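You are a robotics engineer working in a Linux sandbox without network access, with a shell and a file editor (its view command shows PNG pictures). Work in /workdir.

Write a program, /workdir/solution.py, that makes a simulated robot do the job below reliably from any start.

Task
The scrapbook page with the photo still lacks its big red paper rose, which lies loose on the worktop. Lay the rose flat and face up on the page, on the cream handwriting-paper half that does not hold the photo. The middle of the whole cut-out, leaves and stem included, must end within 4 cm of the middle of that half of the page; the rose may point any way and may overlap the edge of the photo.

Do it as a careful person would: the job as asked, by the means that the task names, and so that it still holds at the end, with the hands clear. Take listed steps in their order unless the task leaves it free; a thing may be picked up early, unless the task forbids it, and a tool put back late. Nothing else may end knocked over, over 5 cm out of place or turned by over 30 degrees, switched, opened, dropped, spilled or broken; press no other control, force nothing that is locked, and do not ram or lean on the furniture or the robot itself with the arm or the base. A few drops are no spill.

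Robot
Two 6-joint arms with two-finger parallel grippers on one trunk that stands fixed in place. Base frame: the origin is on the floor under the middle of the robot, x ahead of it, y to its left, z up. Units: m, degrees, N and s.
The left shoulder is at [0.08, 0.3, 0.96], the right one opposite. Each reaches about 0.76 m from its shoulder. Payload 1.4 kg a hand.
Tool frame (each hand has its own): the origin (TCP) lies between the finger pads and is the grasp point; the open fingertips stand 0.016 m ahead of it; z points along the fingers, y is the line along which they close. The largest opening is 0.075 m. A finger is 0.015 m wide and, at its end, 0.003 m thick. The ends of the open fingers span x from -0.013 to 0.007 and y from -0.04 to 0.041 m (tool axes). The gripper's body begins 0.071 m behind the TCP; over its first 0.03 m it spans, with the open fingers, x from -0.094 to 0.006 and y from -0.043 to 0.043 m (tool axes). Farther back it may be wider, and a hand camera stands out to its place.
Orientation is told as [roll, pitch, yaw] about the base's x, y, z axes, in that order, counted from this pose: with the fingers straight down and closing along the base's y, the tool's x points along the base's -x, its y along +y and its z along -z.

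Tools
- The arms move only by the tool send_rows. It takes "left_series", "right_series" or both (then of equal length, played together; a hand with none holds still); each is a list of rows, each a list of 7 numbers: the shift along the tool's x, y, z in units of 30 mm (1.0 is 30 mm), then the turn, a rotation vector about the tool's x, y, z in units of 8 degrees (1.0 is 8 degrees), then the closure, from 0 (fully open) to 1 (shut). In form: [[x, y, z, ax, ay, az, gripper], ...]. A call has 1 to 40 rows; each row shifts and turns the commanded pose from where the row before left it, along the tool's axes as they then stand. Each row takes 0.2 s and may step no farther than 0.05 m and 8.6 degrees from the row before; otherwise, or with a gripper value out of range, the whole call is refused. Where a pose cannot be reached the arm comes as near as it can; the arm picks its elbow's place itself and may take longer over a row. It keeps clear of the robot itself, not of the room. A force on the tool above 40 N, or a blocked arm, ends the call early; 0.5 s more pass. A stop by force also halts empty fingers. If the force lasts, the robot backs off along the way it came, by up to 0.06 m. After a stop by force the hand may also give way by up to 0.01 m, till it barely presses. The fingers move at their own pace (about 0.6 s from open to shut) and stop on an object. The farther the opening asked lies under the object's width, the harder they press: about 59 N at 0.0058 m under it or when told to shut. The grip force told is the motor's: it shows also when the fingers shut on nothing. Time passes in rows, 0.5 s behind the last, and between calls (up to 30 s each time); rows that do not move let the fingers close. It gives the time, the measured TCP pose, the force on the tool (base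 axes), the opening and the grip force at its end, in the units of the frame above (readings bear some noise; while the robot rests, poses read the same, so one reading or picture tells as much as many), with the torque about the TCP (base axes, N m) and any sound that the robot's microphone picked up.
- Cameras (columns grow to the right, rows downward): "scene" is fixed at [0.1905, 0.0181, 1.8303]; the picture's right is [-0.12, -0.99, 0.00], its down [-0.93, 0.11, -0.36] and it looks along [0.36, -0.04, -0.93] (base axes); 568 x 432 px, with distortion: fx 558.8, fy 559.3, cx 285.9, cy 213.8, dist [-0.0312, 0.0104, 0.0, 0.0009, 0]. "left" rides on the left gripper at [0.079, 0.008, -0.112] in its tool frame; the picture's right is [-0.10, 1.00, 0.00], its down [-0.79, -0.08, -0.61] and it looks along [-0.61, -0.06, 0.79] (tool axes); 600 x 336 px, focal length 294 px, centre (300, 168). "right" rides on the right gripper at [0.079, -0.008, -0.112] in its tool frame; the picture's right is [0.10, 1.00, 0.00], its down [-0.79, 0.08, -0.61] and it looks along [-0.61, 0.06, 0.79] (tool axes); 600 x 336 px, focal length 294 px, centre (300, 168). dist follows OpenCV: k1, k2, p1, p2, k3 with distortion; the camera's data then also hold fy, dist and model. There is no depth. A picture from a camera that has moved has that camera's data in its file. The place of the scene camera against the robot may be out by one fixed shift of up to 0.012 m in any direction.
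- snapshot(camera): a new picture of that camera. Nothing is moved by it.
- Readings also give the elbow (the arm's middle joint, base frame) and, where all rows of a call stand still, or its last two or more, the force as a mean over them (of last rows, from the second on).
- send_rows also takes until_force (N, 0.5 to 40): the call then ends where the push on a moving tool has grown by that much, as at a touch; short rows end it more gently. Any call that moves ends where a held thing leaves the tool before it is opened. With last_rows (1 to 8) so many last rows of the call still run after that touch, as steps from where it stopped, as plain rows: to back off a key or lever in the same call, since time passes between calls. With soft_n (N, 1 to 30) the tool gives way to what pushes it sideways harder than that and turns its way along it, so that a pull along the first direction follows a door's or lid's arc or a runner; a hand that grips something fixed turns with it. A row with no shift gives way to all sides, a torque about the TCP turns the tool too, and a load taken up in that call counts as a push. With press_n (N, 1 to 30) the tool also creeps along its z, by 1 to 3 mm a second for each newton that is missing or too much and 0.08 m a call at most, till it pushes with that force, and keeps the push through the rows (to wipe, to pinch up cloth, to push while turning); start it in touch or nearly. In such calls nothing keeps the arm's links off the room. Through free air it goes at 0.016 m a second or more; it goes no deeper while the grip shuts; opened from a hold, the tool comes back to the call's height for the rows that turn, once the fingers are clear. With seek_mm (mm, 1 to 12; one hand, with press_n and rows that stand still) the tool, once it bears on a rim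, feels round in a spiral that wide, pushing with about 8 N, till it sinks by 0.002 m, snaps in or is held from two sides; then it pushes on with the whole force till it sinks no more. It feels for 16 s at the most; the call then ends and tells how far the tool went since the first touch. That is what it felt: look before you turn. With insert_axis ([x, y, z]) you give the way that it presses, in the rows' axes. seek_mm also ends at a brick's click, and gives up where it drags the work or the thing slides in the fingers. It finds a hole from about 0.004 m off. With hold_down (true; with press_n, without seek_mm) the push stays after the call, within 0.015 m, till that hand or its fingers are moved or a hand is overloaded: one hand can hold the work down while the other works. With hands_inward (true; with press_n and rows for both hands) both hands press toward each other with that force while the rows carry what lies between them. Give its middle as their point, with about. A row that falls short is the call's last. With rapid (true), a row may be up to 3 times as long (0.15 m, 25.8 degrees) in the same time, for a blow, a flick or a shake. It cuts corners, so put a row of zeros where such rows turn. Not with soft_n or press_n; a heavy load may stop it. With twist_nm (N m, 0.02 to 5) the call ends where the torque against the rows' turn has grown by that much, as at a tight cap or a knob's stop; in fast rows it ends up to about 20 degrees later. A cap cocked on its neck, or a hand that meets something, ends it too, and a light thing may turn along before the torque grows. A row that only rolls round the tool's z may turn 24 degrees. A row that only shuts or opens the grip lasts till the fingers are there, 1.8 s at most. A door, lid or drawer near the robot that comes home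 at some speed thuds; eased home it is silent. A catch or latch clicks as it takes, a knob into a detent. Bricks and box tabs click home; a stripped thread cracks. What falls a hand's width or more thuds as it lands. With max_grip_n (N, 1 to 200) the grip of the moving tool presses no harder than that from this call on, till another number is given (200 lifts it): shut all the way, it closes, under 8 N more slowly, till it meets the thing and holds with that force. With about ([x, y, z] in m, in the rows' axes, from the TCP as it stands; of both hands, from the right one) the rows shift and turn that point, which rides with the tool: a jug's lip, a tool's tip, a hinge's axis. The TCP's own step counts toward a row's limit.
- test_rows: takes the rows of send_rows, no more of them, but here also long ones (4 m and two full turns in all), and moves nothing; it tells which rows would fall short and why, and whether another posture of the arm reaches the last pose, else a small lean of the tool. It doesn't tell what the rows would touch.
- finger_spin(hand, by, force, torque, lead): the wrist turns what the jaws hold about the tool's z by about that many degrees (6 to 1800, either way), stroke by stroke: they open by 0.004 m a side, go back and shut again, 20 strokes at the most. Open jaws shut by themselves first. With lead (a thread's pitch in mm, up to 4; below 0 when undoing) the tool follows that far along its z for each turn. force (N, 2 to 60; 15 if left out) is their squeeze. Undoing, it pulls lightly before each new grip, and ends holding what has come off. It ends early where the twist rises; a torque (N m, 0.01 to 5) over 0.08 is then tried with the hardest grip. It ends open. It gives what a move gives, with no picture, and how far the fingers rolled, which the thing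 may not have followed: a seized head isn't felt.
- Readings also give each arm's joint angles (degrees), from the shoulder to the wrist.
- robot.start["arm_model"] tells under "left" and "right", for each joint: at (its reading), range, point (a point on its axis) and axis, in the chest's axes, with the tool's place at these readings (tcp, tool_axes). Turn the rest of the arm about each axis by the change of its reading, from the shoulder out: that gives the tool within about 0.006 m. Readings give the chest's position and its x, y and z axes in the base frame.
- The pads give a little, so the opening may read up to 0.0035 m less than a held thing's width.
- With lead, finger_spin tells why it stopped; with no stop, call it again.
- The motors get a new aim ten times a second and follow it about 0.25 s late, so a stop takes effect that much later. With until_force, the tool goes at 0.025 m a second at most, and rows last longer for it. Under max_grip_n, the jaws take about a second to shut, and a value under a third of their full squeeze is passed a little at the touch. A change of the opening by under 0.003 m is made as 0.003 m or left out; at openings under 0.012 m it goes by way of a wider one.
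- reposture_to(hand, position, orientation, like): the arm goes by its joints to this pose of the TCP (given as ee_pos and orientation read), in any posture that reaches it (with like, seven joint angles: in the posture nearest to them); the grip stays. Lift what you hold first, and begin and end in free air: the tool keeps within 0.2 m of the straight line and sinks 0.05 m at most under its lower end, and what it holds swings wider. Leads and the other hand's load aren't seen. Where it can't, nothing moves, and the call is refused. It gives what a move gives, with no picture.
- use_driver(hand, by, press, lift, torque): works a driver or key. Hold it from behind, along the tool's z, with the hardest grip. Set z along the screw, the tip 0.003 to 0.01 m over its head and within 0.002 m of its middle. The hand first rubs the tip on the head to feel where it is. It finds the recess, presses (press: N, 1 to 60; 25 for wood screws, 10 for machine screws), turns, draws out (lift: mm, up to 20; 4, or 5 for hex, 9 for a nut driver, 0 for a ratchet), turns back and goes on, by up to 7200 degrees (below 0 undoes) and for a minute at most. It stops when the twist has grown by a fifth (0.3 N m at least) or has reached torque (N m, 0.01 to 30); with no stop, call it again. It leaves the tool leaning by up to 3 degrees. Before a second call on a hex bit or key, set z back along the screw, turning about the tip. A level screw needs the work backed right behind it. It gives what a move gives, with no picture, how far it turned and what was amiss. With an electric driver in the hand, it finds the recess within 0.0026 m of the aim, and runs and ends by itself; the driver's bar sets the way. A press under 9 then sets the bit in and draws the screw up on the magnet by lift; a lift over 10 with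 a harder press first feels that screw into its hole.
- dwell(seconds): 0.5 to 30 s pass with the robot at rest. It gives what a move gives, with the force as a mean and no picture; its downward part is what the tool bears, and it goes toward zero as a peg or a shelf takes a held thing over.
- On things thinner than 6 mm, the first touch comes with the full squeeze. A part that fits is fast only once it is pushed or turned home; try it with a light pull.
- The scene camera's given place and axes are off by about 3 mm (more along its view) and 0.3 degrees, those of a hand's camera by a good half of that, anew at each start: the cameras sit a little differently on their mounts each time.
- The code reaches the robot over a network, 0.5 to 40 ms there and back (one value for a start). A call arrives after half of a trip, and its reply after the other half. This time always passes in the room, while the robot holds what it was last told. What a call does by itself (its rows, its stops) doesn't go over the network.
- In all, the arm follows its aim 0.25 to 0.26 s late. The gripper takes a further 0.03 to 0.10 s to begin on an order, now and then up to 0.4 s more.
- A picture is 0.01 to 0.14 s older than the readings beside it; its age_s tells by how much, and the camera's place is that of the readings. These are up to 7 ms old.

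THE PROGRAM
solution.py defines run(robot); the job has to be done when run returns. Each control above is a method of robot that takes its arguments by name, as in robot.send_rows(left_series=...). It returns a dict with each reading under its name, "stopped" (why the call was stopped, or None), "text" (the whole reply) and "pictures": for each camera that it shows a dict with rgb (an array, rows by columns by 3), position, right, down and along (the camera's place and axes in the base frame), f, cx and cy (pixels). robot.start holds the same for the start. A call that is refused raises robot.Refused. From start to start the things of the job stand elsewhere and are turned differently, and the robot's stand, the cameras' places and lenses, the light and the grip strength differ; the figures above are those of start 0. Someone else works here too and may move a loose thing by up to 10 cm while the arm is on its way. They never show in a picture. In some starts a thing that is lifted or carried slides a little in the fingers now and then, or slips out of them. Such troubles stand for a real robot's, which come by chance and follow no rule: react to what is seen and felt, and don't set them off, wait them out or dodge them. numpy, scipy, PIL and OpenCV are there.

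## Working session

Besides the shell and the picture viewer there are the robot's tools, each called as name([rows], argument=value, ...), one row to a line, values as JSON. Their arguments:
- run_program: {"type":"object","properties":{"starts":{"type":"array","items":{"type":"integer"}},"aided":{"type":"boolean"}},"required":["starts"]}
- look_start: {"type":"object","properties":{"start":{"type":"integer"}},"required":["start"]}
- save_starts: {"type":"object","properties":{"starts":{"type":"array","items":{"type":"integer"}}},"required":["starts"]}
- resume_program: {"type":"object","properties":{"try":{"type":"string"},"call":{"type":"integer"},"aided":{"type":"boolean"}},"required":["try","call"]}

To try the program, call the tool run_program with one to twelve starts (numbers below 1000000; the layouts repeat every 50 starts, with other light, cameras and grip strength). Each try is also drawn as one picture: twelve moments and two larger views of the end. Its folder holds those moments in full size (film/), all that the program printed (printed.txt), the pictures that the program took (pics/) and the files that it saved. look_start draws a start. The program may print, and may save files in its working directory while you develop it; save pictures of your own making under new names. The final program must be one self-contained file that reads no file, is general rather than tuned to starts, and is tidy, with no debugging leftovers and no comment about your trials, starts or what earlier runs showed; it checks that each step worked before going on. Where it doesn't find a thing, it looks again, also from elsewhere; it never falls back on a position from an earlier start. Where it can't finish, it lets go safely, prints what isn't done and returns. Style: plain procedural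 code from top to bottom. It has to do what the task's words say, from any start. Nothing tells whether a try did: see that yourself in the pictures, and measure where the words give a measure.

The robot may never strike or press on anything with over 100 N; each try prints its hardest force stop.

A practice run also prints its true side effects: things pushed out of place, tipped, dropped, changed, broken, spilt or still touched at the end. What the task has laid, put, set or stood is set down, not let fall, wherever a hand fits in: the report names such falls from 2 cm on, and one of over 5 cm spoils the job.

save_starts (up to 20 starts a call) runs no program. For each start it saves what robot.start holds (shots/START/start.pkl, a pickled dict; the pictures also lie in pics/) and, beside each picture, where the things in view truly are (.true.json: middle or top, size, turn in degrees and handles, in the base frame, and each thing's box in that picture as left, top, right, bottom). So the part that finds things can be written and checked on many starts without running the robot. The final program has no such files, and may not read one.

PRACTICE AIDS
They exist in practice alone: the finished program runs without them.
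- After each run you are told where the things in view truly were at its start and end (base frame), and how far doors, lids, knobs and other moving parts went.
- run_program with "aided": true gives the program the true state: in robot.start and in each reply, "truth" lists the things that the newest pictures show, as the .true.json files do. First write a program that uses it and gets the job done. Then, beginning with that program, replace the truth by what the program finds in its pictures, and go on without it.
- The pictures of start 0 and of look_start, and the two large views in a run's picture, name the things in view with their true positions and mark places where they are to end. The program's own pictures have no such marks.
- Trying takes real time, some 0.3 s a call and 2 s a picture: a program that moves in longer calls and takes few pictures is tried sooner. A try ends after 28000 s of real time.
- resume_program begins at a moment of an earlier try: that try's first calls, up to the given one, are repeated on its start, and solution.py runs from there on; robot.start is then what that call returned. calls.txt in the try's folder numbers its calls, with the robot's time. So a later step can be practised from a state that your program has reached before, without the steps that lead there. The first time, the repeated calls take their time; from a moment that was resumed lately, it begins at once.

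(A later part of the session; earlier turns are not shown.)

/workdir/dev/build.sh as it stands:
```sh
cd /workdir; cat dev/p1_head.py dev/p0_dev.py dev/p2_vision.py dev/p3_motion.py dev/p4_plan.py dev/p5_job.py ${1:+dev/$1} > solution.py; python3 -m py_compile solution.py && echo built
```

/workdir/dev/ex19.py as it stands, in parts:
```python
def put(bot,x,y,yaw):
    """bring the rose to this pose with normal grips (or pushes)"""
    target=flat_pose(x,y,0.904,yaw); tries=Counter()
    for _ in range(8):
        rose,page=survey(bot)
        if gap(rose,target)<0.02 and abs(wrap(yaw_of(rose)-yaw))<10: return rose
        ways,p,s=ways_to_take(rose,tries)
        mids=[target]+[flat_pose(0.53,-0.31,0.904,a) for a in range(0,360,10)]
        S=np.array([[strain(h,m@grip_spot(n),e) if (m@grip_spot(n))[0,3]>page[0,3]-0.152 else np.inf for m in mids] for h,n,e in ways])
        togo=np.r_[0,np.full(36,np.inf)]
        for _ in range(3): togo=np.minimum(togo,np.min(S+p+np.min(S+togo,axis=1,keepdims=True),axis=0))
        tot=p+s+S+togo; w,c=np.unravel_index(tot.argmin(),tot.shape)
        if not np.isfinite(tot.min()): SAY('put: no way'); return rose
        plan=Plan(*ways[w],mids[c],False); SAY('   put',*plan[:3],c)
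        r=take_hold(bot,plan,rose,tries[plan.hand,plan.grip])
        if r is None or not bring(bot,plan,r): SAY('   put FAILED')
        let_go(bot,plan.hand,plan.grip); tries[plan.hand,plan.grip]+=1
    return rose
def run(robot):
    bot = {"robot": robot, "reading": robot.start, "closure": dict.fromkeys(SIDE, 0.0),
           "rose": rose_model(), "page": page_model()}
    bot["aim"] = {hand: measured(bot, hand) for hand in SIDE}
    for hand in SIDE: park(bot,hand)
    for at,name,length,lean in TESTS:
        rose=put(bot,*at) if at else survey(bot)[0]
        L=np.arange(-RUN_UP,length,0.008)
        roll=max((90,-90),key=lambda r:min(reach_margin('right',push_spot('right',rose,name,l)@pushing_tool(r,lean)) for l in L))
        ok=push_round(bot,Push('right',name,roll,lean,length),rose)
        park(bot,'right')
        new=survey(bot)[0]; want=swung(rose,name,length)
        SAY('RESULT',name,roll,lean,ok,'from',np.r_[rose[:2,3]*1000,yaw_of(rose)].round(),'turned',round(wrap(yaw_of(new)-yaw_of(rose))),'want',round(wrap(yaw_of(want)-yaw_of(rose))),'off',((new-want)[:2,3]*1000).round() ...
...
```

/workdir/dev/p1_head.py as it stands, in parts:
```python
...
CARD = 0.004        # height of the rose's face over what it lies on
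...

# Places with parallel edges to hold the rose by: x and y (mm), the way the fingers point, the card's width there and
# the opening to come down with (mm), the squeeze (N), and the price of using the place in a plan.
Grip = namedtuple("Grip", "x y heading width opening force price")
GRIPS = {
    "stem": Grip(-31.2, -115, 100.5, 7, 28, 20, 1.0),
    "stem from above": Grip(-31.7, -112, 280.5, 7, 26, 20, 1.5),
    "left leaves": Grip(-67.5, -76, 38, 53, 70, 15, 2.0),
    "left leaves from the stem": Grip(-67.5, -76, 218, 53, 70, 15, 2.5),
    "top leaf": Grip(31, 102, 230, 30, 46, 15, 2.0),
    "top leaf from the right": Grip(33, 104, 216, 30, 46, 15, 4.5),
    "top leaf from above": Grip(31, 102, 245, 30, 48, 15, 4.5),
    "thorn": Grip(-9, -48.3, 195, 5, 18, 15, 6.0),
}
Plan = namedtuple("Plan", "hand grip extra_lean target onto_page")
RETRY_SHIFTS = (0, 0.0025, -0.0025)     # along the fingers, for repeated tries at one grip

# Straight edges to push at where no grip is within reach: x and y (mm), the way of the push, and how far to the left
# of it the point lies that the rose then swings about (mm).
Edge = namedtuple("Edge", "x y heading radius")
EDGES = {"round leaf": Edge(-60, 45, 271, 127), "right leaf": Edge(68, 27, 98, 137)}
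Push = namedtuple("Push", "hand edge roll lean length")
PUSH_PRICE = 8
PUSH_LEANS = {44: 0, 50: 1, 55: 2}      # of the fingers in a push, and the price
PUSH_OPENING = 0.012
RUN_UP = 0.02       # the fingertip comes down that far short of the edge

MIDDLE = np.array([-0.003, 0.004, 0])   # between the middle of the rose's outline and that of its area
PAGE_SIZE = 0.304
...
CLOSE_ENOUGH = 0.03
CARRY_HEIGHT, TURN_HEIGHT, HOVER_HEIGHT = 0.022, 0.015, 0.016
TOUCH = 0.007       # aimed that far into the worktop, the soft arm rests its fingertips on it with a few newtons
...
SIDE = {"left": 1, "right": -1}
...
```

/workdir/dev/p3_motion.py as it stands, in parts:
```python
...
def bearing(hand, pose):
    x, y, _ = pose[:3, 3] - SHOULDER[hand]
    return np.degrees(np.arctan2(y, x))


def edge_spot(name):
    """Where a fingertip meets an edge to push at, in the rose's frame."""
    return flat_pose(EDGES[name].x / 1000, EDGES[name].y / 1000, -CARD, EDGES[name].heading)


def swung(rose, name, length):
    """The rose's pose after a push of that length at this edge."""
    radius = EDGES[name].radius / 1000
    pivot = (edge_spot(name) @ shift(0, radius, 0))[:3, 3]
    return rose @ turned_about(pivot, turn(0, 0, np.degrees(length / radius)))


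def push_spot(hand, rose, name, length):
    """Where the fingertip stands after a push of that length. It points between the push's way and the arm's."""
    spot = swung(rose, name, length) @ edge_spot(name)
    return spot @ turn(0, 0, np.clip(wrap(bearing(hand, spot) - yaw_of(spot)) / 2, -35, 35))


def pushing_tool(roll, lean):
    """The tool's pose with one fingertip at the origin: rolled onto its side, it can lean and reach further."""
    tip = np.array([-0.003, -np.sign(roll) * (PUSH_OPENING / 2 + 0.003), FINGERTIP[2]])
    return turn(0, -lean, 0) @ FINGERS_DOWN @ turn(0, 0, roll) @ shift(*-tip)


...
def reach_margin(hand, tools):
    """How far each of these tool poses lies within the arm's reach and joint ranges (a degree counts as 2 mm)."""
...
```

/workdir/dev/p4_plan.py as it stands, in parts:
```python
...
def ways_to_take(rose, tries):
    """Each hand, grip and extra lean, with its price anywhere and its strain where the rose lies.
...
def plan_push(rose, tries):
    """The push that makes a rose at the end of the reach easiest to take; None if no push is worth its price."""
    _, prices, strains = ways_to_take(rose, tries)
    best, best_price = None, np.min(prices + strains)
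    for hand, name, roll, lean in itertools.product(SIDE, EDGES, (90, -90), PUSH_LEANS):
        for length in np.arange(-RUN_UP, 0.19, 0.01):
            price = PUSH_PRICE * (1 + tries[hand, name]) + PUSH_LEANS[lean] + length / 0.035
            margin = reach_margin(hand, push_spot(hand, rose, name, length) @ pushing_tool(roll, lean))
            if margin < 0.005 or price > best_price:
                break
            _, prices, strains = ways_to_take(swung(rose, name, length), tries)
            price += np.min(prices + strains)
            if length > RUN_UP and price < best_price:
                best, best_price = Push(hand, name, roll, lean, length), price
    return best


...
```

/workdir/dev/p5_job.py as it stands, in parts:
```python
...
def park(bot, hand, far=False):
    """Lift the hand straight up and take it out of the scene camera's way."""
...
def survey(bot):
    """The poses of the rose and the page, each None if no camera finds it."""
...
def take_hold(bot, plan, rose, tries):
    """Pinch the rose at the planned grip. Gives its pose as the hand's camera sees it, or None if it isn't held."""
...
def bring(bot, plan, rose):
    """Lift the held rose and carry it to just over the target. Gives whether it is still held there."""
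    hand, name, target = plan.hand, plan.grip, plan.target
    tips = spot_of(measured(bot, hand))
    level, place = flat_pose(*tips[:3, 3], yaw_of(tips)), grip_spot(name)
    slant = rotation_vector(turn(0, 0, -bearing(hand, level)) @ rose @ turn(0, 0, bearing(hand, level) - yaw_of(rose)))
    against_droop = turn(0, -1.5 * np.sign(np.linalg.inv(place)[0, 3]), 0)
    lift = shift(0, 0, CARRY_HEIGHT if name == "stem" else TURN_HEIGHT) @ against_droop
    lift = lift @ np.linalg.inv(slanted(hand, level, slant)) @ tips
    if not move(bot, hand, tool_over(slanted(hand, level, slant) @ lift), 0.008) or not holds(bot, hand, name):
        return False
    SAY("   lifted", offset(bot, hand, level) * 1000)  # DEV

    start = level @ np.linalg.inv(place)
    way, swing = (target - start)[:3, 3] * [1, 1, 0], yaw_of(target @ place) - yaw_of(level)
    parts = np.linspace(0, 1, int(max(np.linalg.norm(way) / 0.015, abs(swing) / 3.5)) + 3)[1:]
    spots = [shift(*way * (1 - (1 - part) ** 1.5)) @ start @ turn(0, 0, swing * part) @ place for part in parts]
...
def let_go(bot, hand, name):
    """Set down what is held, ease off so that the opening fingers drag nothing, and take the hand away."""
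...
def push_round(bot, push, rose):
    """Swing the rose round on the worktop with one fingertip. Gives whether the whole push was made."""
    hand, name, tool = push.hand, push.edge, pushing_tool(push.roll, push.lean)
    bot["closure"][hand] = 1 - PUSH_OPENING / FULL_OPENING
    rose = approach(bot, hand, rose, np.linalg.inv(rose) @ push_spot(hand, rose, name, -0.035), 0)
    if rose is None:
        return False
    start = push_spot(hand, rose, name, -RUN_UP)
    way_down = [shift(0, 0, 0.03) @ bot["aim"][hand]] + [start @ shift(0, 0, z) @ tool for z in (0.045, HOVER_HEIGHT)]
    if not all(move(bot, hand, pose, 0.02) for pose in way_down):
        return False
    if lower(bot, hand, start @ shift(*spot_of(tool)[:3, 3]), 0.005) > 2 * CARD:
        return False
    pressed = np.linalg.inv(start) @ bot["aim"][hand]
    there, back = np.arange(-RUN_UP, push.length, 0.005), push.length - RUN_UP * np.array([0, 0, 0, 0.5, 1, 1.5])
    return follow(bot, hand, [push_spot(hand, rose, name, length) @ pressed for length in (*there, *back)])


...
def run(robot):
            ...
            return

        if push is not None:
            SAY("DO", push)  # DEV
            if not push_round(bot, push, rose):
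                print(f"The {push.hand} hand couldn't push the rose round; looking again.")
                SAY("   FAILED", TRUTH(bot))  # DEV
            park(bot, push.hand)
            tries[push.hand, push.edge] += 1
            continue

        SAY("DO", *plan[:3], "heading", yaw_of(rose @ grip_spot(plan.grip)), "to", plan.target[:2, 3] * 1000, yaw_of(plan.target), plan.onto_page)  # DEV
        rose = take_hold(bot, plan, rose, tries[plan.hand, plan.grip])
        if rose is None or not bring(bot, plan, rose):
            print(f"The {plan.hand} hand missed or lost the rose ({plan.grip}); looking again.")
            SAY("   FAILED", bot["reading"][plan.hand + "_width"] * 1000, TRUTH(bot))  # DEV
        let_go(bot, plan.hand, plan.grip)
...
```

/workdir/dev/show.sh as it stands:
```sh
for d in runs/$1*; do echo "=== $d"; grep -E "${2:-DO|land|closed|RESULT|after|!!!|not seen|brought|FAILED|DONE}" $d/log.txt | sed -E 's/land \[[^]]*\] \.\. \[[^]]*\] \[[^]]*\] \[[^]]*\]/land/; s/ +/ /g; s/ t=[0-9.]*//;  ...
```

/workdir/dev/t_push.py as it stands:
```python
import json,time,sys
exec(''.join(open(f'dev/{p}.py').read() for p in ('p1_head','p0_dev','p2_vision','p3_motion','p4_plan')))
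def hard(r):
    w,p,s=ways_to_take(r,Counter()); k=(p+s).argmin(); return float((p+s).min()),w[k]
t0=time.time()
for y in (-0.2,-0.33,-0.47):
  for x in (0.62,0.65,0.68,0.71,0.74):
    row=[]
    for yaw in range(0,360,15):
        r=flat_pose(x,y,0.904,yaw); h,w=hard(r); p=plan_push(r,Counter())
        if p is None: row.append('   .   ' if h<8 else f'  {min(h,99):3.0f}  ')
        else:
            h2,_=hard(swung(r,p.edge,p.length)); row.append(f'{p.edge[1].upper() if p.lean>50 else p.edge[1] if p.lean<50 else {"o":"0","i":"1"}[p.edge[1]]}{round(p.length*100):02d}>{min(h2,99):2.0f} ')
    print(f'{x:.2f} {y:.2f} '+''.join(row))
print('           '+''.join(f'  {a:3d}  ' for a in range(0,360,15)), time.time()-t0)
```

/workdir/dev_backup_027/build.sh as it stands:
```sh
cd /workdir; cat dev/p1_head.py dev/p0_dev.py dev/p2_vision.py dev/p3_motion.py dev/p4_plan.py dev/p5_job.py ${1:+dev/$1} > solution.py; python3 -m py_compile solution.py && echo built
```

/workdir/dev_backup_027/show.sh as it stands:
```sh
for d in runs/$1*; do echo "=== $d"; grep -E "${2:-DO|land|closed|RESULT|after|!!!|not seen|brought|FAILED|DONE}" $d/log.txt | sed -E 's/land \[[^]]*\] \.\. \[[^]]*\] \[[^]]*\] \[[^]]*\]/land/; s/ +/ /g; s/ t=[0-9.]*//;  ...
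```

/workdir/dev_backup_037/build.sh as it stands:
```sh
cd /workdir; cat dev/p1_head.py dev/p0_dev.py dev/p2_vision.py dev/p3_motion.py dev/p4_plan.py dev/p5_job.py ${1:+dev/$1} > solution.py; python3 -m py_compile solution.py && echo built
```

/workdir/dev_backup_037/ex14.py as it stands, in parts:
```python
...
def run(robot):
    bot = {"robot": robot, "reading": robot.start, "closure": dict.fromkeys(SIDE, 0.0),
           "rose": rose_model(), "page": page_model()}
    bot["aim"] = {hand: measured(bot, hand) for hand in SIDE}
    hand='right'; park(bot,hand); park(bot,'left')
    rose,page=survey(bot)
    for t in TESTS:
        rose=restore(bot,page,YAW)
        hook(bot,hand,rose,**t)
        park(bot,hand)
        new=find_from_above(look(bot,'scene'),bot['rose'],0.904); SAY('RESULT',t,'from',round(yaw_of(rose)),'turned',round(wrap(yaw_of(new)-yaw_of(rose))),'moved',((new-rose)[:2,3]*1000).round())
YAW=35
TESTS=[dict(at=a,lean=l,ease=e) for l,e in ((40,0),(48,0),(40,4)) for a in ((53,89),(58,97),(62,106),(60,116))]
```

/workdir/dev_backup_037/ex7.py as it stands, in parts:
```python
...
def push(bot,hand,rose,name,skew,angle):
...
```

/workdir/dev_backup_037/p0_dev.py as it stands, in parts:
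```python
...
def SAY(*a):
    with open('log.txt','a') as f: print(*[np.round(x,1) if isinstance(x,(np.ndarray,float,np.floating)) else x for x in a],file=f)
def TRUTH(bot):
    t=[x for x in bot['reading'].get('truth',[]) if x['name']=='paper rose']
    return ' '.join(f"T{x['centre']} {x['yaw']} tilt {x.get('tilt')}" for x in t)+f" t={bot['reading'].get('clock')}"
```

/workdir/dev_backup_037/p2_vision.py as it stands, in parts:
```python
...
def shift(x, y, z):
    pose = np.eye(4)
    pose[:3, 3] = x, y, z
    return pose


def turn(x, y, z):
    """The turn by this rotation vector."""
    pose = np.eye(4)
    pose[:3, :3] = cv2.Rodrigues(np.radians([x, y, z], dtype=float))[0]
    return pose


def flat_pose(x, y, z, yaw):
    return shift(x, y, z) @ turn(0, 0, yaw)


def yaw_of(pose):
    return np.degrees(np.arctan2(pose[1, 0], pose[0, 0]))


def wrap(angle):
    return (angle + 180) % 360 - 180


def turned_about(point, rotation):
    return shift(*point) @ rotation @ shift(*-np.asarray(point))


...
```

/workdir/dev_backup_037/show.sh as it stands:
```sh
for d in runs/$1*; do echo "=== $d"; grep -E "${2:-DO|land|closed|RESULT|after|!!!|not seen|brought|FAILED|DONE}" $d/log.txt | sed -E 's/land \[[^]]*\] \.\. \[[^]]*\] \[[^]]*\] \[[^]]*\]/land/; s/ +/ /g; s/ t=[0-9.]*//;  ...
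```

```bash
cd /workdir && sh dev/show.sh 047 'RESULT|put|!!!|land' 190
```

```text
=== runs/047_start31
 land [0.4, 0.5, 0.7, 13.2] [1.4, 0.4, 3.8]
RESULT round leaf -90 44 True from [679. -372. 23.] turned 68 want 63 off [1. 3.] T[0.759, -0.375, 0.903] 91.0 tilt 0
 put right top leaf 5 18
 land [1.1, -0.5, -0.9, 7.1] [6.9, 0.2, 3.3]
!!! stopped stopped in row 8 (right hand): the held thing left the tool; 
 put FAILED
 put right top leaf 0 18
 land [0.3, -0.0, 0.5, 10.5] [0.7, 0.9, 3.9]
 land [0.4, -1.1, 4.5, 9.4] [1.8, -2.3, 4.5]
 put right thorn 0 0
 land [0.5, 0.2, 0.7, 10.7] [1.5, -0.2, 5.7]
!!! stopped stopped in row 4 (right hand): the held thing left the tool; 
 put FAILED
 put right thorn 0 0
 land [0.5, -0.5, 0.4, 10.4] [-0.9, 0.4, 4.6]
!!! stopped stopped in row 4 (right hand): the held thing left the tool; 
 put FAILED
 put right thorn 0 0
 land [1.2, -0.7, 0.4, 10.4] [1.7, 0.7, 6.1]
!!! stopped stopped in row 4 (right hand): the held thing left the tool; 
 put FAILED
 put right thorn 0 0
 land [1.1, -0.2, 0.5, 10.5] [1.4, 0.0, 5.9]
!!! stopped stopped in row 4 (right hand): the held thing left the tool; 
 put FAILED
 put right thorn 0 0
 land [0.5, -0.2, 0.7, 10.7] [-0.5, 0.1, 4.3]
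!!! stopped stopped in row 4 (right hand): the held thing left the tool; 
 put FAILED
 put right thorn 0 0
 land [1.7, -0.1, 0.3, 10.3] [0.3, 1.3, 3.7]
!!! stopped stopped in row 4 (right hand): the held thing left the tool; 
 put FAILED
 land [-0.1, -0.0, -1.3, 8.7] [0.2, 0.3, 4.1]
RESULT right leaf -90 44 True from [535. -303. 169.] turned 33 want 33 off [8. -2.] T[0.534, -0.351, 0.903] -158.0 tilt 0
 put right thorn 0 0
 land [0.5, -0.2, -0.4, 12.1] [1.1, -1.2, 6.2]
!!! stopped stopped in row 4 (right hand): the held thing left the tool; 
 put FAILED
 put right thorn 0 0
 land [0.5, -0.2, 0.6, 10.6] [0.6, -1.3, 5.8]
 land [1.5, -0.6, 5.3, 17.6] [3.8, -1.2, 5.9]
 land [-0.0, -0.2, -0.9, 9.1] [-1.6, 0.6, 3.5]
```

```bash
cd /workdir && grep -A6 "put right thorn" runs/047*/log.txt | grep -E "closed|low|FAILED|lifted" | cut -c1-130 | head -30; echo; grep -c thorn runs/*/log.txt | grep -v ':0'; grep -h -A8 "DO.*thorn" runs/0[23]*/log.txt | grep -E "DO|closed|FAILED|RESULT|brought" | cut -c1-130 | head -40
```

```text
   low chg 4.5 tip [-1.3  3.4 18.4] tilt [ 0.7 -2.1] [(0.65, 0.61)] T[0.527, -0.31, 0.903] 169.0 tilt 0 t=136.1
   closed 4.1 [ 1.3 -0.1  0.7]
   put FAILED
   low chg 3.9 tip [-2.7  4.7 18. ] tilt [ 0.8 -2. ] [(0.64, 0.6)] T[0.527, -0.31, 0.903] 169.0 tilt 0 t=159.3
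   closed 4.4 [ 4.3 -0.1  0.5]
   put FAILED
   low chg 4.0 tip [-0.5  5.1 18.2] tilt [ 0.7 -2.1] [(0.64, 0.6)] T[0.527, -0.31, 0.903] 169.0 tilt 0 t=182.1
   closed 4.1 [-0.4  0.2  0.5]
   put FAILED
   low chg 3.5 tip [-1.9  2.6 17.4] tilt [ 0.7 -2.1] [(0.64, 0.61)] T[0.527, -0.31, 0.903] 169.0 tilt 0 t=205.0
   closed 4.1 [1.4 0.1 0.5]
   put FAILED
   low chg 3.8 tip [-0.8  2.1 18.5] tilt [ 0.7 -2.1] [(0.64, 0.61)] T[0.527, -0.31, 0.903] 169.0 tilt 0 t=227.9
   closed 4.4 [ 3.8 -0.1  0.8]
   put FAILED
   low chg 3.4 tip [-2.1  3.7 17.2] tilt [ 0.8 -2.1] [(0.64, 0.61)] T[0.527, -0.31, 0.903] 169.0 tilt 0 t=250.8
   closed 4.1 [-0.6 -0.1  0.2]
   put FAILED
   low chg 2.2 tip [ 0.2  0.5 20.8] tilt [ 0.3 -2.1] [(0.66, 0.61)] T[0.534, -0.351, 0.903] -158.0 tilt 0 t=304.8
   closed 4.1 [ 1.   0.1 -0.3]
   put FAILED
   low chg 2.3 tip [-1.5  0.9 19.4] tilt [ 0.3 -2. ] [(0.66, 0.61)] T[0.528, -0.352, 0.903] -163.0 tilt 0 t=330.4
   closed 4.1 [3.3 0.1 0.4]
   lifted [-2.4  0.9 11.7]

runs/008_start24/log.txt:1
runs/011_start18/log.txt:1
runs/011_start5/log.txt:1
runs/013_start26/log.txt:4
runs/013_start33/log.txt:4
runs/014_start1/log.txt:4
runs/014_start2/log.txt:2
runs/014_start22/log.txt:1
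runs/015_start1/log.txt:8
runs/015_start2/log.txt:10
runs/015_start22/log.txt:4
runs/016_start2/log.txt:2
runs/020_start28/log.txt:3
runs/047_start31/log.txt:8
DO right thorn from its tip heading 33.5 to [ 529.9 -204.5] -140.0 False
   closed 0.0 [ 8.4 -1.3  2.7]
   FAILED 0.0 T[0.566, -0.299, 0.903] -162.0 tilt 0 t=104.9
DO right thorn from its tip heading 33.4 to [ 530.  -204.5] -140.0 False
   closed 4.1 [ 3.7  1.1 -0.2]
   FAILED 0.0 T[0.563, -0.299, 0.903] -167.0 tilt 0 t=128.3
DO right top leaf heading 62.7 to [ 530.6 -202.9] -160.0 False
DO right thorn from its tip heading 27.7 to [ 529.9 -204.4] -140.0 False
   closed 4.3 [ 5.   1.  -0.6]
   FAILED 0.0 T[0.516, -0.219, 0.903] -148.0 tilt 0 t=177.2
```

```bash
cd /workdir && grep -h "RESULT.*thorn" runs/01[3-6]*/log.txt | cut -c1-170; export OMP_NUM_THREADS=1 OPENBLAS_NUM_THREADS=1; cat > dev/t_push3.py <<'EOF'
exec(open('dev/t_push.py').read().split("t0=time")[0])
ab={"stem":"st","stem from above":"sa","left leaves":"ll","left leaves from the stem":"ls","top leaf":"tl","top leaf from the right":"tr","top leaf from above":"ta","thorn":"TH"}
for drop in (0,1):
  if drop: GRIPS.pop('thorn')
  Y=range(135,256,8)
  print('           '+''.join(f'  {a:3d}  ' for a in Y))
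  for y in (-0.2,-0.33,-0.47):
    for x in (0.62,0.65,0.68,0.71):
      row=[]
      for yaw in Y:
        h,w=hard(flat_pose(x,y,0.904,yaw)); row.append(f' {ab[w[1]]}{min(h,99):3.0f} ')
      print(f'{x:.2f} {y:.2f} '+''.join(row))
EOF
python3 dev/t_push3.py
```

```text
RESULT thorn False 0.0
RESULT thorn True 4.5
RESULT thornf False 0.0
RESULT thornf False 0.0
RESULT thorn from its tip True False 0.3
RESULT thorn from its tip False False 0.0
RESULT thorn from its tip True False 0.0
RESULT thorn from its tip False False 0.0
RESULT thorn from its root False False 0.0
RESULT thorn from its root True True 3.4
RESULT thorn from its root False False 0.5
RESULT thorn from its root False False 0.0
RESULT thorn from its tip False False 18.2
RESULT thorn from its root True True 4.0
RESULT thorn from its root True True 4.0
             135    143    151    159    167    175    183    191    199    207    215    223    231    239    247    255  
0.62 -0.20  tl  2  tl  2  tl  2  tl  2  tl  2  tl  2  tl  2  tl  4  TH  6  TH  6  st  4  st  2  st  1  st  1  st  1  st  1 
0.65 -0.20  tl  2  tl  2  tl  2  tl  2  tl  2  tl  2  tl  3  tr  6  TH  7  TH  7  TH  7  st  5  st  2  st  1  st  1  st  1 
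0.68 -0.20  tl  2  tl  2  tl  2  tl  2  tl  2  tl  3  tr  6  TH  8  TH  8  TH  8  TH  9  TH 12  st  3  st  1  st  1  st  1 
0.71 -0.20  tl  2  tl  2  tl  2  tl  2  tl  3  tr  6  tr 11  TH 13  TH 13  TH 14  TH 17  TH 25  st  9  st  2  st  1  st  1 
0.62 -0.33  tl  2  tl  2  tl  2  tl  2  tl  2  tl  3  tr  5  TH  6  TH  6  st  2  st  1  st  1  st  1  st  1  st  1  st  1 
0.65 -0.33  tl  2  tl  2  tl  2  tl  2  tl  2  tl  5  TH  6  TH  6  TH  7  TH  7  st  2  st  1  st  1  st  1  st  1  st  1 
0.68 -0.33  tl  2  tl  2  tl  2  tl  2  tl  4  tr  6  TH  7  TH  7  TH  8  TH  9  st  5  st  2  st  1  st  1  st  1  st  1 
0.71 -0.33  tl  2  tl  2  tl  2  tl  3  tr  6  tr 12  TH 12  TH 12  TH 13  TH 16  st 15  st  4  st  2  st  1  st  1  st  1 
0.62 -0.47  tl  2  tl  2  tl  2  tl  3  tr  6  TH  6  TH  6  TH  6  st  2  st  1  st  1  st  1  st  1  st  1  st  1  st  1 
0.65 -0.47  tl  2  tl  2  tl  3  tr  5  TH  7  TH  7  TH  7  TH  8  st  7  st  2  st  1  st  1  st  1  st  1  st  1  st  1 
0.68 -0.47  tl  2  tl  3  tl  4  tr  7  TH 11  TH 11  TH 12  TH 13  TH 16  st  5  st  2  st  1  st  1  st  1  st  1  st  1 
0.71 -0.47  tl  3  tl  4  tr  7  tr 13  TH 18  TH 18  TH 20  TH 27  st 99  st 15  st  4  st  2  st  1  st  1  st  1  st  1 
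             135    143    151    159    167    175    183    191    199    207    215    223    231    239    247    255  
0.62 -0.20  tl  2  tl  2  tl  2  tl  2  tl  2  tl  2  tl  2  tl  4  tr  6  st  7  st  4  st  2  st  1  st  1  st  1  st  1 
0.65 -0.20  tl  2  tl  2  tl  2  tl  2  tl  2  tl  2  tl  3  tr  6  tr 14  st 17  st  9  st  5  st  2  st  1  st  1  st  1 
0.68 -0.20  tl  2  tl  2  tl  2  tl  2  tl  2  tl  3  tr  6  tr 12  st 99  st 99  st 28  st 14  st  3  st  1  st  1  st  1 
0.71 -0.20  tl  2  tl  2  tl  2  tl  2  tl  3  tr  6  tr 11  tr 30  st 99  st 99  st 99  st 99  st  9  st  2  st  1  st  1 
0.62 -0.33  tl  2  tl  2  tl  2  tl  2  tl  2  tl  3  tr  5  ls  9  ls 10  st  2  st  1  st  1  st  1  st  1  st  1  st  1 
0.65 -0.33  tl  2  tl  2  tl  2  tl  2  tl  2  tl  5  tr  7  tr 23  st 99  st  9  st  2  st  1  st  1  st  1  st  1  st  1 
0.68 -0.33  tl  2  tl  2  tl  2  tl  2  tl  4  tr  6  tr 15  st 99  st 99  st 99  st  5  st  2  st  1  st  1  st  1  st  1 
0.71 -0.33  tl  2  tl  2  tl  2  tl  3  tr  6  tr 12  st 99  st 99  st 99  st 99  st 15  st  4  st  2  st  1  st  1  st  1 
0.62 -0.47  tl  2  tl  2  tl  2  tl  3  tr  6  tr 14  ls 23  st 11  st  2  st  1  st  1  st  1  st  1  st  1  st  1  st  1 
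0.65 -0.47  tl  2  tl  2  tl  3  tr  5  tr  9  tr 32  st 99  st 99  st  7  st  2  st  1  st  1  st  1  st  1  st  1  st  1 
0.68 -0.47  tl  2  tl  3  tl  4  tr  7  tr 17  st 99  st 99  st 99  st 26  st  5  st  2  st  1  st  1  st  1  st  1  st  1 
0.71 -0.47  tl  3  tl  4  tr  7  tr 13  st 99  st 99  st 99  st 99  st 99  st 15  st  4  st  2  st  1  st  1  st  1  st  1 
```

```bash
cd /workdir && python3 - <<'EOF'
def sub(path, old, new):
    s=open(path).read(); assert s.count(old)==1, (path, old, s.count(old)); open(path,'w').write(s.replace(old,new))
s=open('dev/p1_head.py').read()
a=s.index("# Places with parallel edges"); b=s.index("MIDDLE = ")
s=s[:a]+'''# Places with parallel edges to hold the rose by: x and y (mm), the way the fingers point, the card's width there and
# the opening to come down with (mm), the squeeze (N), the lift (mm), and the price of using the place in a plan.
# The thorn is too small to bear the rose, so with it the rose is slid.
Grip = namedtuple("Grip", "x y heading width opening force lift price")
GRIPS = {
    "stem": Grip(-31.2, -115, 100.5, 7, 28, 20, 22, 1.0),
    "stem from above": Grip(-31.7, -112, 280.5, 7, 26, 20, 15, 1.5),
    "left leaves": Grip(-67.5, -76, 38, 53, 70, 15, 15, 2.0),
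    "left leaves from the stem": Grip(-67.5, -76, 218, 53, 70, 15, 15, 2.5),
    "top leaf": Grip(31, 102, 230, 30, 46, 15, 15, 2.0),
    "top leaf from the right": Grip(33, 104, 216, 30, 46, 15, 15, 4.5),
    "top leaf from above": Grip(31, 102, 245, 30, 48, 15, 15, 4.5),
    "thorn": Grip(-9, -48.3, 195, 5, 18, 15, -3, 6.0),
}
Plan = namedtuple("Plan", "hand grip extra_lean target onto_page")
RETRY_SHIFTS = (0, 0.0025, -0.0025)     # along the fingers, for repeated tries at one grip

# Where no grip is within reach, a fingertip pushes at the straight side of the round leaf. The rose then swings about
# a point PUSH_RADIUS to the left of the push, and its top leaf comes round toward the arm.
Push = namedtuple("Push", "hand roll lean length")
PUSH_PLACE, PUSH_HEADING, PUSH_RADIUS = (-0.06, 0.045), 271, 0.127
PUSH_PRICE, PUSH_OPENING = 8, 0.012
PUSH_LEANS = {44: 0, 50: 1, 55: 2}      # of the fingers from the vertical, and the price of each
RUN_UP = 0.02       # the fingertip comes down that far short of the leaf

'''+s[b:]
s=s.replace("CARRY_HEIGHT, TURN_HEIGHT, HOVER_HEIGHT = 0.022, 0.015, 0.016","CARRY_HEIGHT, HOVER_HEIGHT = 0.022, 0.016")
open('dev/p1_head.py','w').write(s)
s=open('dev/p3_motion.py').read()
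a=s.index("def edge_spot"); b=s.index("def pushing_tool")
s=s[:a]+'''def swung(rose, length):
    """The rose's pose after a push of that length."""
    pivot = flat_pose(*PUSH_PLACE, 0, PUSH_HEADING) @ shift(0, PUSH_RADIUS, 0)
    return rose @ turned_about(pivot[:3, 3], turn(0, 0, np.degrees(length / PUSH_RADIUS)))


def push_spot(hand, rose, length):
    """Where the fingertip stands after a push of that length. It points between the push's way and the arm's."""
    spot = swung(rose, length) @ flat_pose(*PUSH_PLACE, -CARD, PUSH_HEADING)
    return spot @ turn(0, 0, np.clip(wrap(bearing(hand, spot) - yaw_of(spot)) / 2, -35, 35))


'''+s[b:]
open('dev/p3_motion.py','w').write(s)
s=open('dev/p4_plan.py').read()
s=s.replace("for hand, name, roll, lean in itertools.product(SIDE, EDGES, (90, -90), PUSH_LEANS)","for hand, roll, lean in itertools.product(SIDE, (90, -90), PUSH_LEANS)")
s=s.replace("PUSH_PRICE * (1 + tries[hand, name])",'PUSH_PRICE * (1 + tries[hand, "push"])').replace("push_spot(hand, rose, name, length)","push_spot(hand, rose, length)").replace("swung(rose, name, length)","swung(rose, length)").replace("Push(hand, name, roll, lean, length)","Push(hand, roll, lean, length)")
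open('dev/p4_plan.py','w').write(s)
s=open('dev/p5_job.py').read()
s=s.replace("hand, name, tool = push.hand, push.edge, pushing_tool","hand, tool = push.hand, pushing_tool").replace("push_spot(hand, rose, name, ","push_spot(hand, rose, ").replace("tries[push.hand, push.edge]",'tries[push.hand, "push"]')
open('dev/p5_job.py','w').write(s)
sub('dev/p5_job.py','''    against_droop = turn(0, -1.5 * np.sign(np.linalg.inv(place)[0, 3]), 0)
    lift = shift(0, 0, CARRY_HEIGHT if name == "stem" else TURN_HEIGHT) @ against_droop
''','''    against_droop = -1.5 * np.sign(np.linalg.inv(place)[0, 3]) if GRIPS[name].lift > 0 else 0
    lift = shift(0, 0, GRIPS[name].lift / 1000) @ turn(0, against_droop, 0)
''')
s=open('dev/ex19.py').read()
s=s[:s.index("    for at,name,length,lean in TESTS")]+'''    for t in TESTS:
        if t[0]=='put': put(bot,*t[1:]); continue
        rose,page=survey(bot)
        if t[0]=='push':
            _,length,lean=t
            L=np.arange(-RUN_UP,length,0.008)
            roll=max((90,-90),key=lambda r:min(reach_margin('right',push_spot('right',rose,l)@pushing_tool(r,lean)) for l in L))
            ok=push_round(bot,Push('right',roll,lean,length),rose); park(bot,'right'); want=swung(rose,length)
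        else:
            name,extra,k,x,y,yaw=t; want=flat_pose(x,y,.904,yaw); plan=Plan('right',name,extra,want,False)
            r=take_hold(bot,plan,rose,k); ok=(r is not None, r is not None and bring(bot,plan,r)); let_go(bot,'right',name)
        new=survey(bot)[0]
        SAY('RESULT',t,ok,'from',np.r_[rose[:2,3]*1000,yaw_of(rose)].round(),'yaw off',round(wrap(yaw_of(new)-yaw_of(want))),'off',((new-want)[:2,3]*1000).round(),TRUTH(bot))
TESTS=[('push',0.14,44),('put',0.55,-0.32,190),('thorn',0,0,0.66,-0.3,195),('thorn',5,0,0.55,-0.33,225),('put',0.6,-0.3,190),('thorn',5,1,0.69,-0.33,195),('thorn',10,0,0.55,-0.33,165),('thorn',0,2,0.65,-0.4,185),('thorn',5,0,0.55,-0.3,190)]
'''
s=s.replace("ways,p,s=ways_to_take(rose,tries)","ways,p,s=ways_to_take(rose,tries)")
open('dev/ex20.py','w').write(s)
EOF
sh dev/build.sh ex20.py
```

```text
built
```

resume_program(try="034_start31", call=19, aided=true)

```text
start 31: the program ran to its end; ended at 333 s after 256 calls; force stops 0; side effects: none; picture: runs/048_start31/film.png
truly, at the start (base frame, m): paper rose middle [0.634, -0.413, 0.903], turned 24.0 degrees; scrapbook page middle [0.62, 0.0, 0.9], turned -90.0 degrees; foam square middle [0.733, 0.293, 0.901], turned -90.0 degrees; foam square middle [0.733, 0.281, 0.901], turned -90.0 degrees; foam square middle [0.733, 0.269, 0.901], turned -90.0 degrees; foam square middle [0.745, 0.269, 0.901], turned -90.0 degrees; foam square middle [0.745, 0.256, 0.901], turned -90.0 degrees; foam square middle [0.745, 0.244, 0.901], turned -90.0 degrees; foam square middle [0.745, 0.231, 0.901], turned -90.0 degrees; foam square middle [0.758, 0.256, 0.901], turned -90.0 degrees; foam square middle [0.758, 0.244, 0.901], turned -90.0 degrees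; foam square middle [0.758, 0.231, 0.901], turned -90.0 degrees; foam square middle [0.758, 0.219, 0.901], turned -90.0 degrees; foam square middle [0.758, 0.207, 0.901], turned -90.0 degrees; foam square liner middle [0.77, 0.25, 0.9], turned -90.0 degrees; foam square middle [0.77, 0.231, 0.901], turned -90.0 degrees
truly, at the end (base frame, m): paper rose middle [0.543, -0.299, 0.903], turned -177.0 degrees; scrapbook page middle [0.62, 0.0, 0.9], turned -90.0 degrees; top right drawer unit drawer middle [0.677, -0.6, 0.779], slid to 0.0 (shut 0.0, open 0.475); top left drawer unit drawer middle [0.677, 0.6, 0.779], slid to 0.0 (shut 0.0, open 0.475); foam square middle [0.733, 0.306, 0.901], turned -90.0 degrees; foam square middle [0.733, 0.293, 0.901], turned -90.0 degrees
truly, parts that move: top right drawer unit drawer slides from 0 (shut) to 475 (open) mm: 0 at the start, 0 to 0 on the way, 0 at the end; top left drawer unit drawer slides from 0 (shut) to 475 (open) mm: 0 at the start, 0 to 0 on the way, 0 at the end; top middle drawer unit drawer slides from 0 (shut) to 475 (open) mm: 0 at the start, 0 to 0 on the way, 0 at the end
A move ended early: stopped in row 5 (right hand): the held thing left the tool; the commanded pose is now the measured one
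A move ended early: stopped in row 5 (right hand): the held thing left the tool; the commanded pose is now the measured one
A move ended early: stopped in row 3 (right hand): the held thing left the tool; the commanded pose is now the measured one
```

```bash
cd /workdir && sh dev/show.sh 048 'RESULT|put|!!!|closed|brought' 190
```

```text
=== runs/048_start31
RESULT ('push', 0.14, 44) True from [679. -372. 23.] yaw off 5 off [1. 3.] T[0.759, -0.375, 0.903] 91.0 tilt 0
 put right top leaf 5 0
 closed 30.0 [1.8 -0.8 -1.6]
 brought T[0.551, -0.318, 0.917] -172.0 tilt 3 30.0 [-1.6 0.6 17.4] [-10.0, 7.2, -2.1]
 closed 4.4 [1.8 -0.8 -0.4]
 brought T[0.648, -0.304, 0.904] -172.0 tilt 0 4.1 [-1.9 -1.4 2.3] [-8.1, 0.4, -1.1]
RESULT ('thorn', 0, 0, 0.66, -0.3, 195) (True, True) from [559. -311. -172.] yaw off -7 off [-11. 3.] T[0.642, -0.303, 0.903] -172.0 tilt 0
 closed 4.1 [2.7 -0.5 0.8]
 brought T[0.539, -0.334, 0.905] -142.0 tilt 1 4.1 [-0.3 0.7 -0.3] [-3.4, 0.6, 0.9]
RESULT ('thorn', 5, 0, 0.55, -0.33, 225) (True, True) from [649. -297. -172.] yaw off -7 off [-1. 3.] T[0.541, -0.334, 0.903] -142.0 tilt 0
 put right left leaves from the stem 5 0
 closed 53.6 [0.7 0.3 0.6]
 brought T[0.596, -0.304, 0.921] -170.0 tilt 1 53.6 [-2. -1.5 20.3] [-9.4, -0.3, -1.2]
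 closed 4.4 [4.1 -2.1 1.4]
!!! stopped stopped in row 5 (right hand): the held thing left the tool; 
RESULT ('thorn', 5, 1, 0.69, -0.33, 195) (True, False) from [600. -297. -171.] yaw off -6 off [-90. 33.] T[0.592, -0.304, 0.903] -171.0 tilt 0
 closed 4.4 [3.1 -0.8 1.7]
!!! stopped stopped in row 5 (right hand): the held thing left the tool; 
RESULT ('thorn', 10, 0, 0.55, -0.33, 165) (True, False) from [600. -297. -171.] yaw off 24 off [50. 33.] T[0.592, -0.304, 0.903] -171.0 tilt 0
 closed 4.1 [-1.5 0.3 -0.4]
!!! stopped stopped in row 3 (right hand): the held thing left the tool; 
RESULT ('thorn', 0, 2, 0.65, -0.4, 185) (True, False) from [600. -297. -171.] yaw off -44 off [-16. 53.] T[0.626, -0.354, 0.903] 141.0 tilt 0
 closed 4.1 [1.4 -0.5 1. ]
 brought T[0.548, -0.299, 0.903] -177.0 tilt 0 4.1 [8.3 -3.7 0.6] [5.3, -0.4, 0.4]
RESULT ('thorn', 5, 0, 0.55, -0.3, 190) (True, True) from [634. -347. 141.] yaw off -7 off [1. 8.] T[0.543, -0.299, 0.903] -177.0 tilt 0
```

```bash
cd /workdir && sed -i 's/"thorn": Grip(-9, -48.3, 195, 5, 18, 15, -3, 6.0)/"thorn": Grip(-9, -48.3, 195, 5, 18, 15, -9, 6.0)/' dev/p1_head.py && python3 - <<'EOF'
s=open('dev/ex20.py').read()
s=s[:s.index("TESTS=[")]+"TESTS=[('push',0.14,44),('put',0.6,-0.3,190),('thorn',5,1,0.68,-0.33,200),('thorn',10,0,0.55,-0.33,170),('thorn',0,2,0.65,-0.4,185),('thorn',5,0,0.55,-0.3,190),('thorn',0,0,0.67,-0.25,210),('thorn',5,1,0.55,-0.3,225),('thorn',0,0,0.66,-0.3,200),('thorn',5,2,0.55,-0.3,160)]\n"
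open('dev/ex20.py','w').write(s)
EOF
sh dev/build.sh ex20.py
```

```text
built
```

resume_program(try="034_start31", call=19, aided=true)

```text
start 31: the program ran to its end; ended at 382 s after 292 calls; force stops 0; side effects: none; picture: runs/049_start31/film.png
truly, at the start (base frame, m): paper rose middle [0.634, -0.413, 0.903], turned 24.0 degrees; scrapbook page middle [0.62, 0.0, 0.9], turned -90.0 degrees; foam square middle [0.733, 0.293, 0.901], turned -90.0 degrees; foam square middle [0.733, 0.281, 0.901], turned -90.0 degrees; foam square middle [0.733, 0.269, 0.901], turned -90.0 degrees; foam square middle [0.745, 0.269, 0.901], turned -90.0 degrees; foam square middle [0.745, 0.256, 0.901], turned -90.0 degrees; foam square middle [0.745, 0.244, 0.901], turned -90.0 degrees; foam square middle [0.745, 0.231, 0.901], turned -90.0 degrees; foam square middle [0.758, 0.256, 0.901], turned -90.0 degrees; foam square middle [0.758, 0.244, 0.901], turned -90.0 degrees; foam square middle [0.758, 0.231, 0.901], turned -90.0 degrees; foam square middle [0.758, 0.219, 0.901], turned -90.0 degrees; foam square middle [0.758, 0.207, 0.901], turned -90.0 degrees; foam square liner middle [0.77, 0.25, 0.9], turned -90.0 degrees; foam square middle [0.77, 0.231, 0.901], turned -90.0 degrees
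truly, at the end (base frame, m): paper rose middle [0.56, -0.294, 0.903], turned -172.0 degrees; scrapbook page middle [0.62, 0.011, 0.9], turned -89.0 degrees; top right drawer unit drawer middle [0.677, -0.6, 0.779], slid to 0.0 (shut 0.0, open 0.475); top left drawer unit drawer middle [0.677, 0.6, 0.779], slid to 0.0 (shut 0.0, open 0.475); foam square middle [0.733, 0.306, 0.901], turned -90.0 degrees; foam square middle [0.733, 0.293, 0.901], turned -90.0 degrees
truly, parts that move: top right drawer unit drawer slides from 0 (shut) to 475 (open) mm: 0 at the start, 0 to 0 on the way, 0 at the end; top left drawer unit drawer slides from 0 (shut) to 475 (open) mm: 0 at the start, 0 to 0 on the way, 0 at the end; top middle drawer unit drawer slides from 0 (shut) to 475 (open) mm: 0 at the start, 0 to 0 on the way, 0 at the end; second middle drawer unit drawer slides from 0 (shut) to 475 (open) mm: 0 at the start, 0 to 0 on the way, 0 at the end
A move ended early: stopped in row 24 (right hand): the held thing left the tool; the commanded pose is now the measured one
A move ended early: stopped in row 5 (right hand): the held thing left the tool; the commanded pose is now the measured one
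```

```bash
cd /workdir && sh dev/show.sh 049 'RESULT|put|!!!|closed|brought' 190
```

```text
=== runs/049_start31
RESULT ('push', 0.14, 44) True from [679. -372. 23.] yaw off 5 off [1. 2.] T[0.759, -0.376, 0.903] 91.0 tilt 0
 put right top leaf 5 18
 closed 30.0 [2.1 -0.6 -1.6]
!!! stopped stopped in row 24 (right hand): the held thing left the tool; 
 put FAILED
 put right left leaves from the stem 5 0
 closed 53.3 [2.2 0.1 -0.1]
 brought T[0.592, -0.302, 0.917] -172.0 tilt 4 53.3 [-1.2 -1.4 20.1] [-14.6, 0.9, -2.5]
 closed 4.1 [4.4 -1.7 0.6]
 brought T[0.666, -0.329, 0.903] -168.0 tilt 0 4.1 [3. 1. 0.5] [-10.1, 2.4, -0.6]
RESULT ('thorn', 5, 1, 0.68, -0.33, 200) (True, True) from [598. -297. -172.] yaw off -8 off [-9. 8.] T[0.663, -0.329, 0.903] -168.0 tilt 0
 closed 4.1 [2.2 0.7 1.4]
 brought T[0.553, -0.328, 0.903] 165.0 tilt 0 4.1 [10.3 -0.9 0.1] [4.4, 0.4, 0.6]
RESULT ('thorn', 10, 0, 0.55, -0.33, 170) (True, True) from [671. -322. -168.] yaw off -5 off [4. 9.] T[0.546, -0.327, 0.903] 165.0 tilt 0
 closed 4.1 [-0.1 -0.3 0.4]
 brought T[0.643, -0.392, 0.903] 179.0 tilt 0 4.1 [3.5 1.4 1.6] [-7.8, 2.4, 0.0]
RESULT ('thorn', 0, 2, 0.65, -0.4, 185) (True, True) from [554. -321. 165.] yaw off -6 off [-4. 14.] T[0.638, -0.393, 0.903] 179.0 tilt 0
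 closed 4.1 [1.1 -0.1 1.6]
 brought T[0.549, -0.305, 0.903] -178.0 tilt 0 4.1 [8. -7.9 -1.1] [5.5, -0.8, 2.4]
RESULT ('thorn', 5, 0, 0.55, -0.3, 190) (True, True) from [646. -386. 179.] yaw off -8 off [2. 2.] T[0.544, -0.304, 0.903] -178.0 tilt 0
 closed 4.1 [1.4 -0.3 0.8]
 brought T[0.662, -0.255, 0.903] -157.0 tilt 0 4.1 [1.2 -3.1 1. ] [-14.6, -0.3, -2.0]
RESULT ('thorn', 0, 0, 0.67, -0.25, 210) (True, True) from [552. -298. -178.] yaw off -7 off [-5. 1.] T[0.658, -0.255, 0.903] -157.0 tilt 0
 closed 4.4 [4. -1.1 0.7]
 brought T[0.551, -0.304, 0.903] -142.0 tilt 0 4.1 [9.5 -10.1 -1.3] [5.7, -0.4, 2.4]
RESULT ('thorn', 5, 1, 0.55, -0.3, 225) (True, True) from [665. -249. -157.] yaw off -7 off [3. 3.] T[0.545, -0.303, 0.903] -142.0 tilt 0
 closed 4.1 [0.6 -0.5 1. ]
!!! stopped stopped in row 5 (right hand): the held thing left the tool; 
RESULT ('thorn', 0, 0, 0.66, -0.3, 200) (True, False) from [553. -297. -142.] yaw off 16 off [-99. 1.] T[0.553, -0.306, 0.903] -144.0 tilt 0
 closed 0.0 [-0.3 -1.5 0.8]
RESULT ('thorn', 5, 2, 0.55, -0.3, 160) (False, False) from [561. -299. -144.] yaw off 28 off [18. 12.] T[0.56, -0.294, 0.903] -172.0 tilt 0
```

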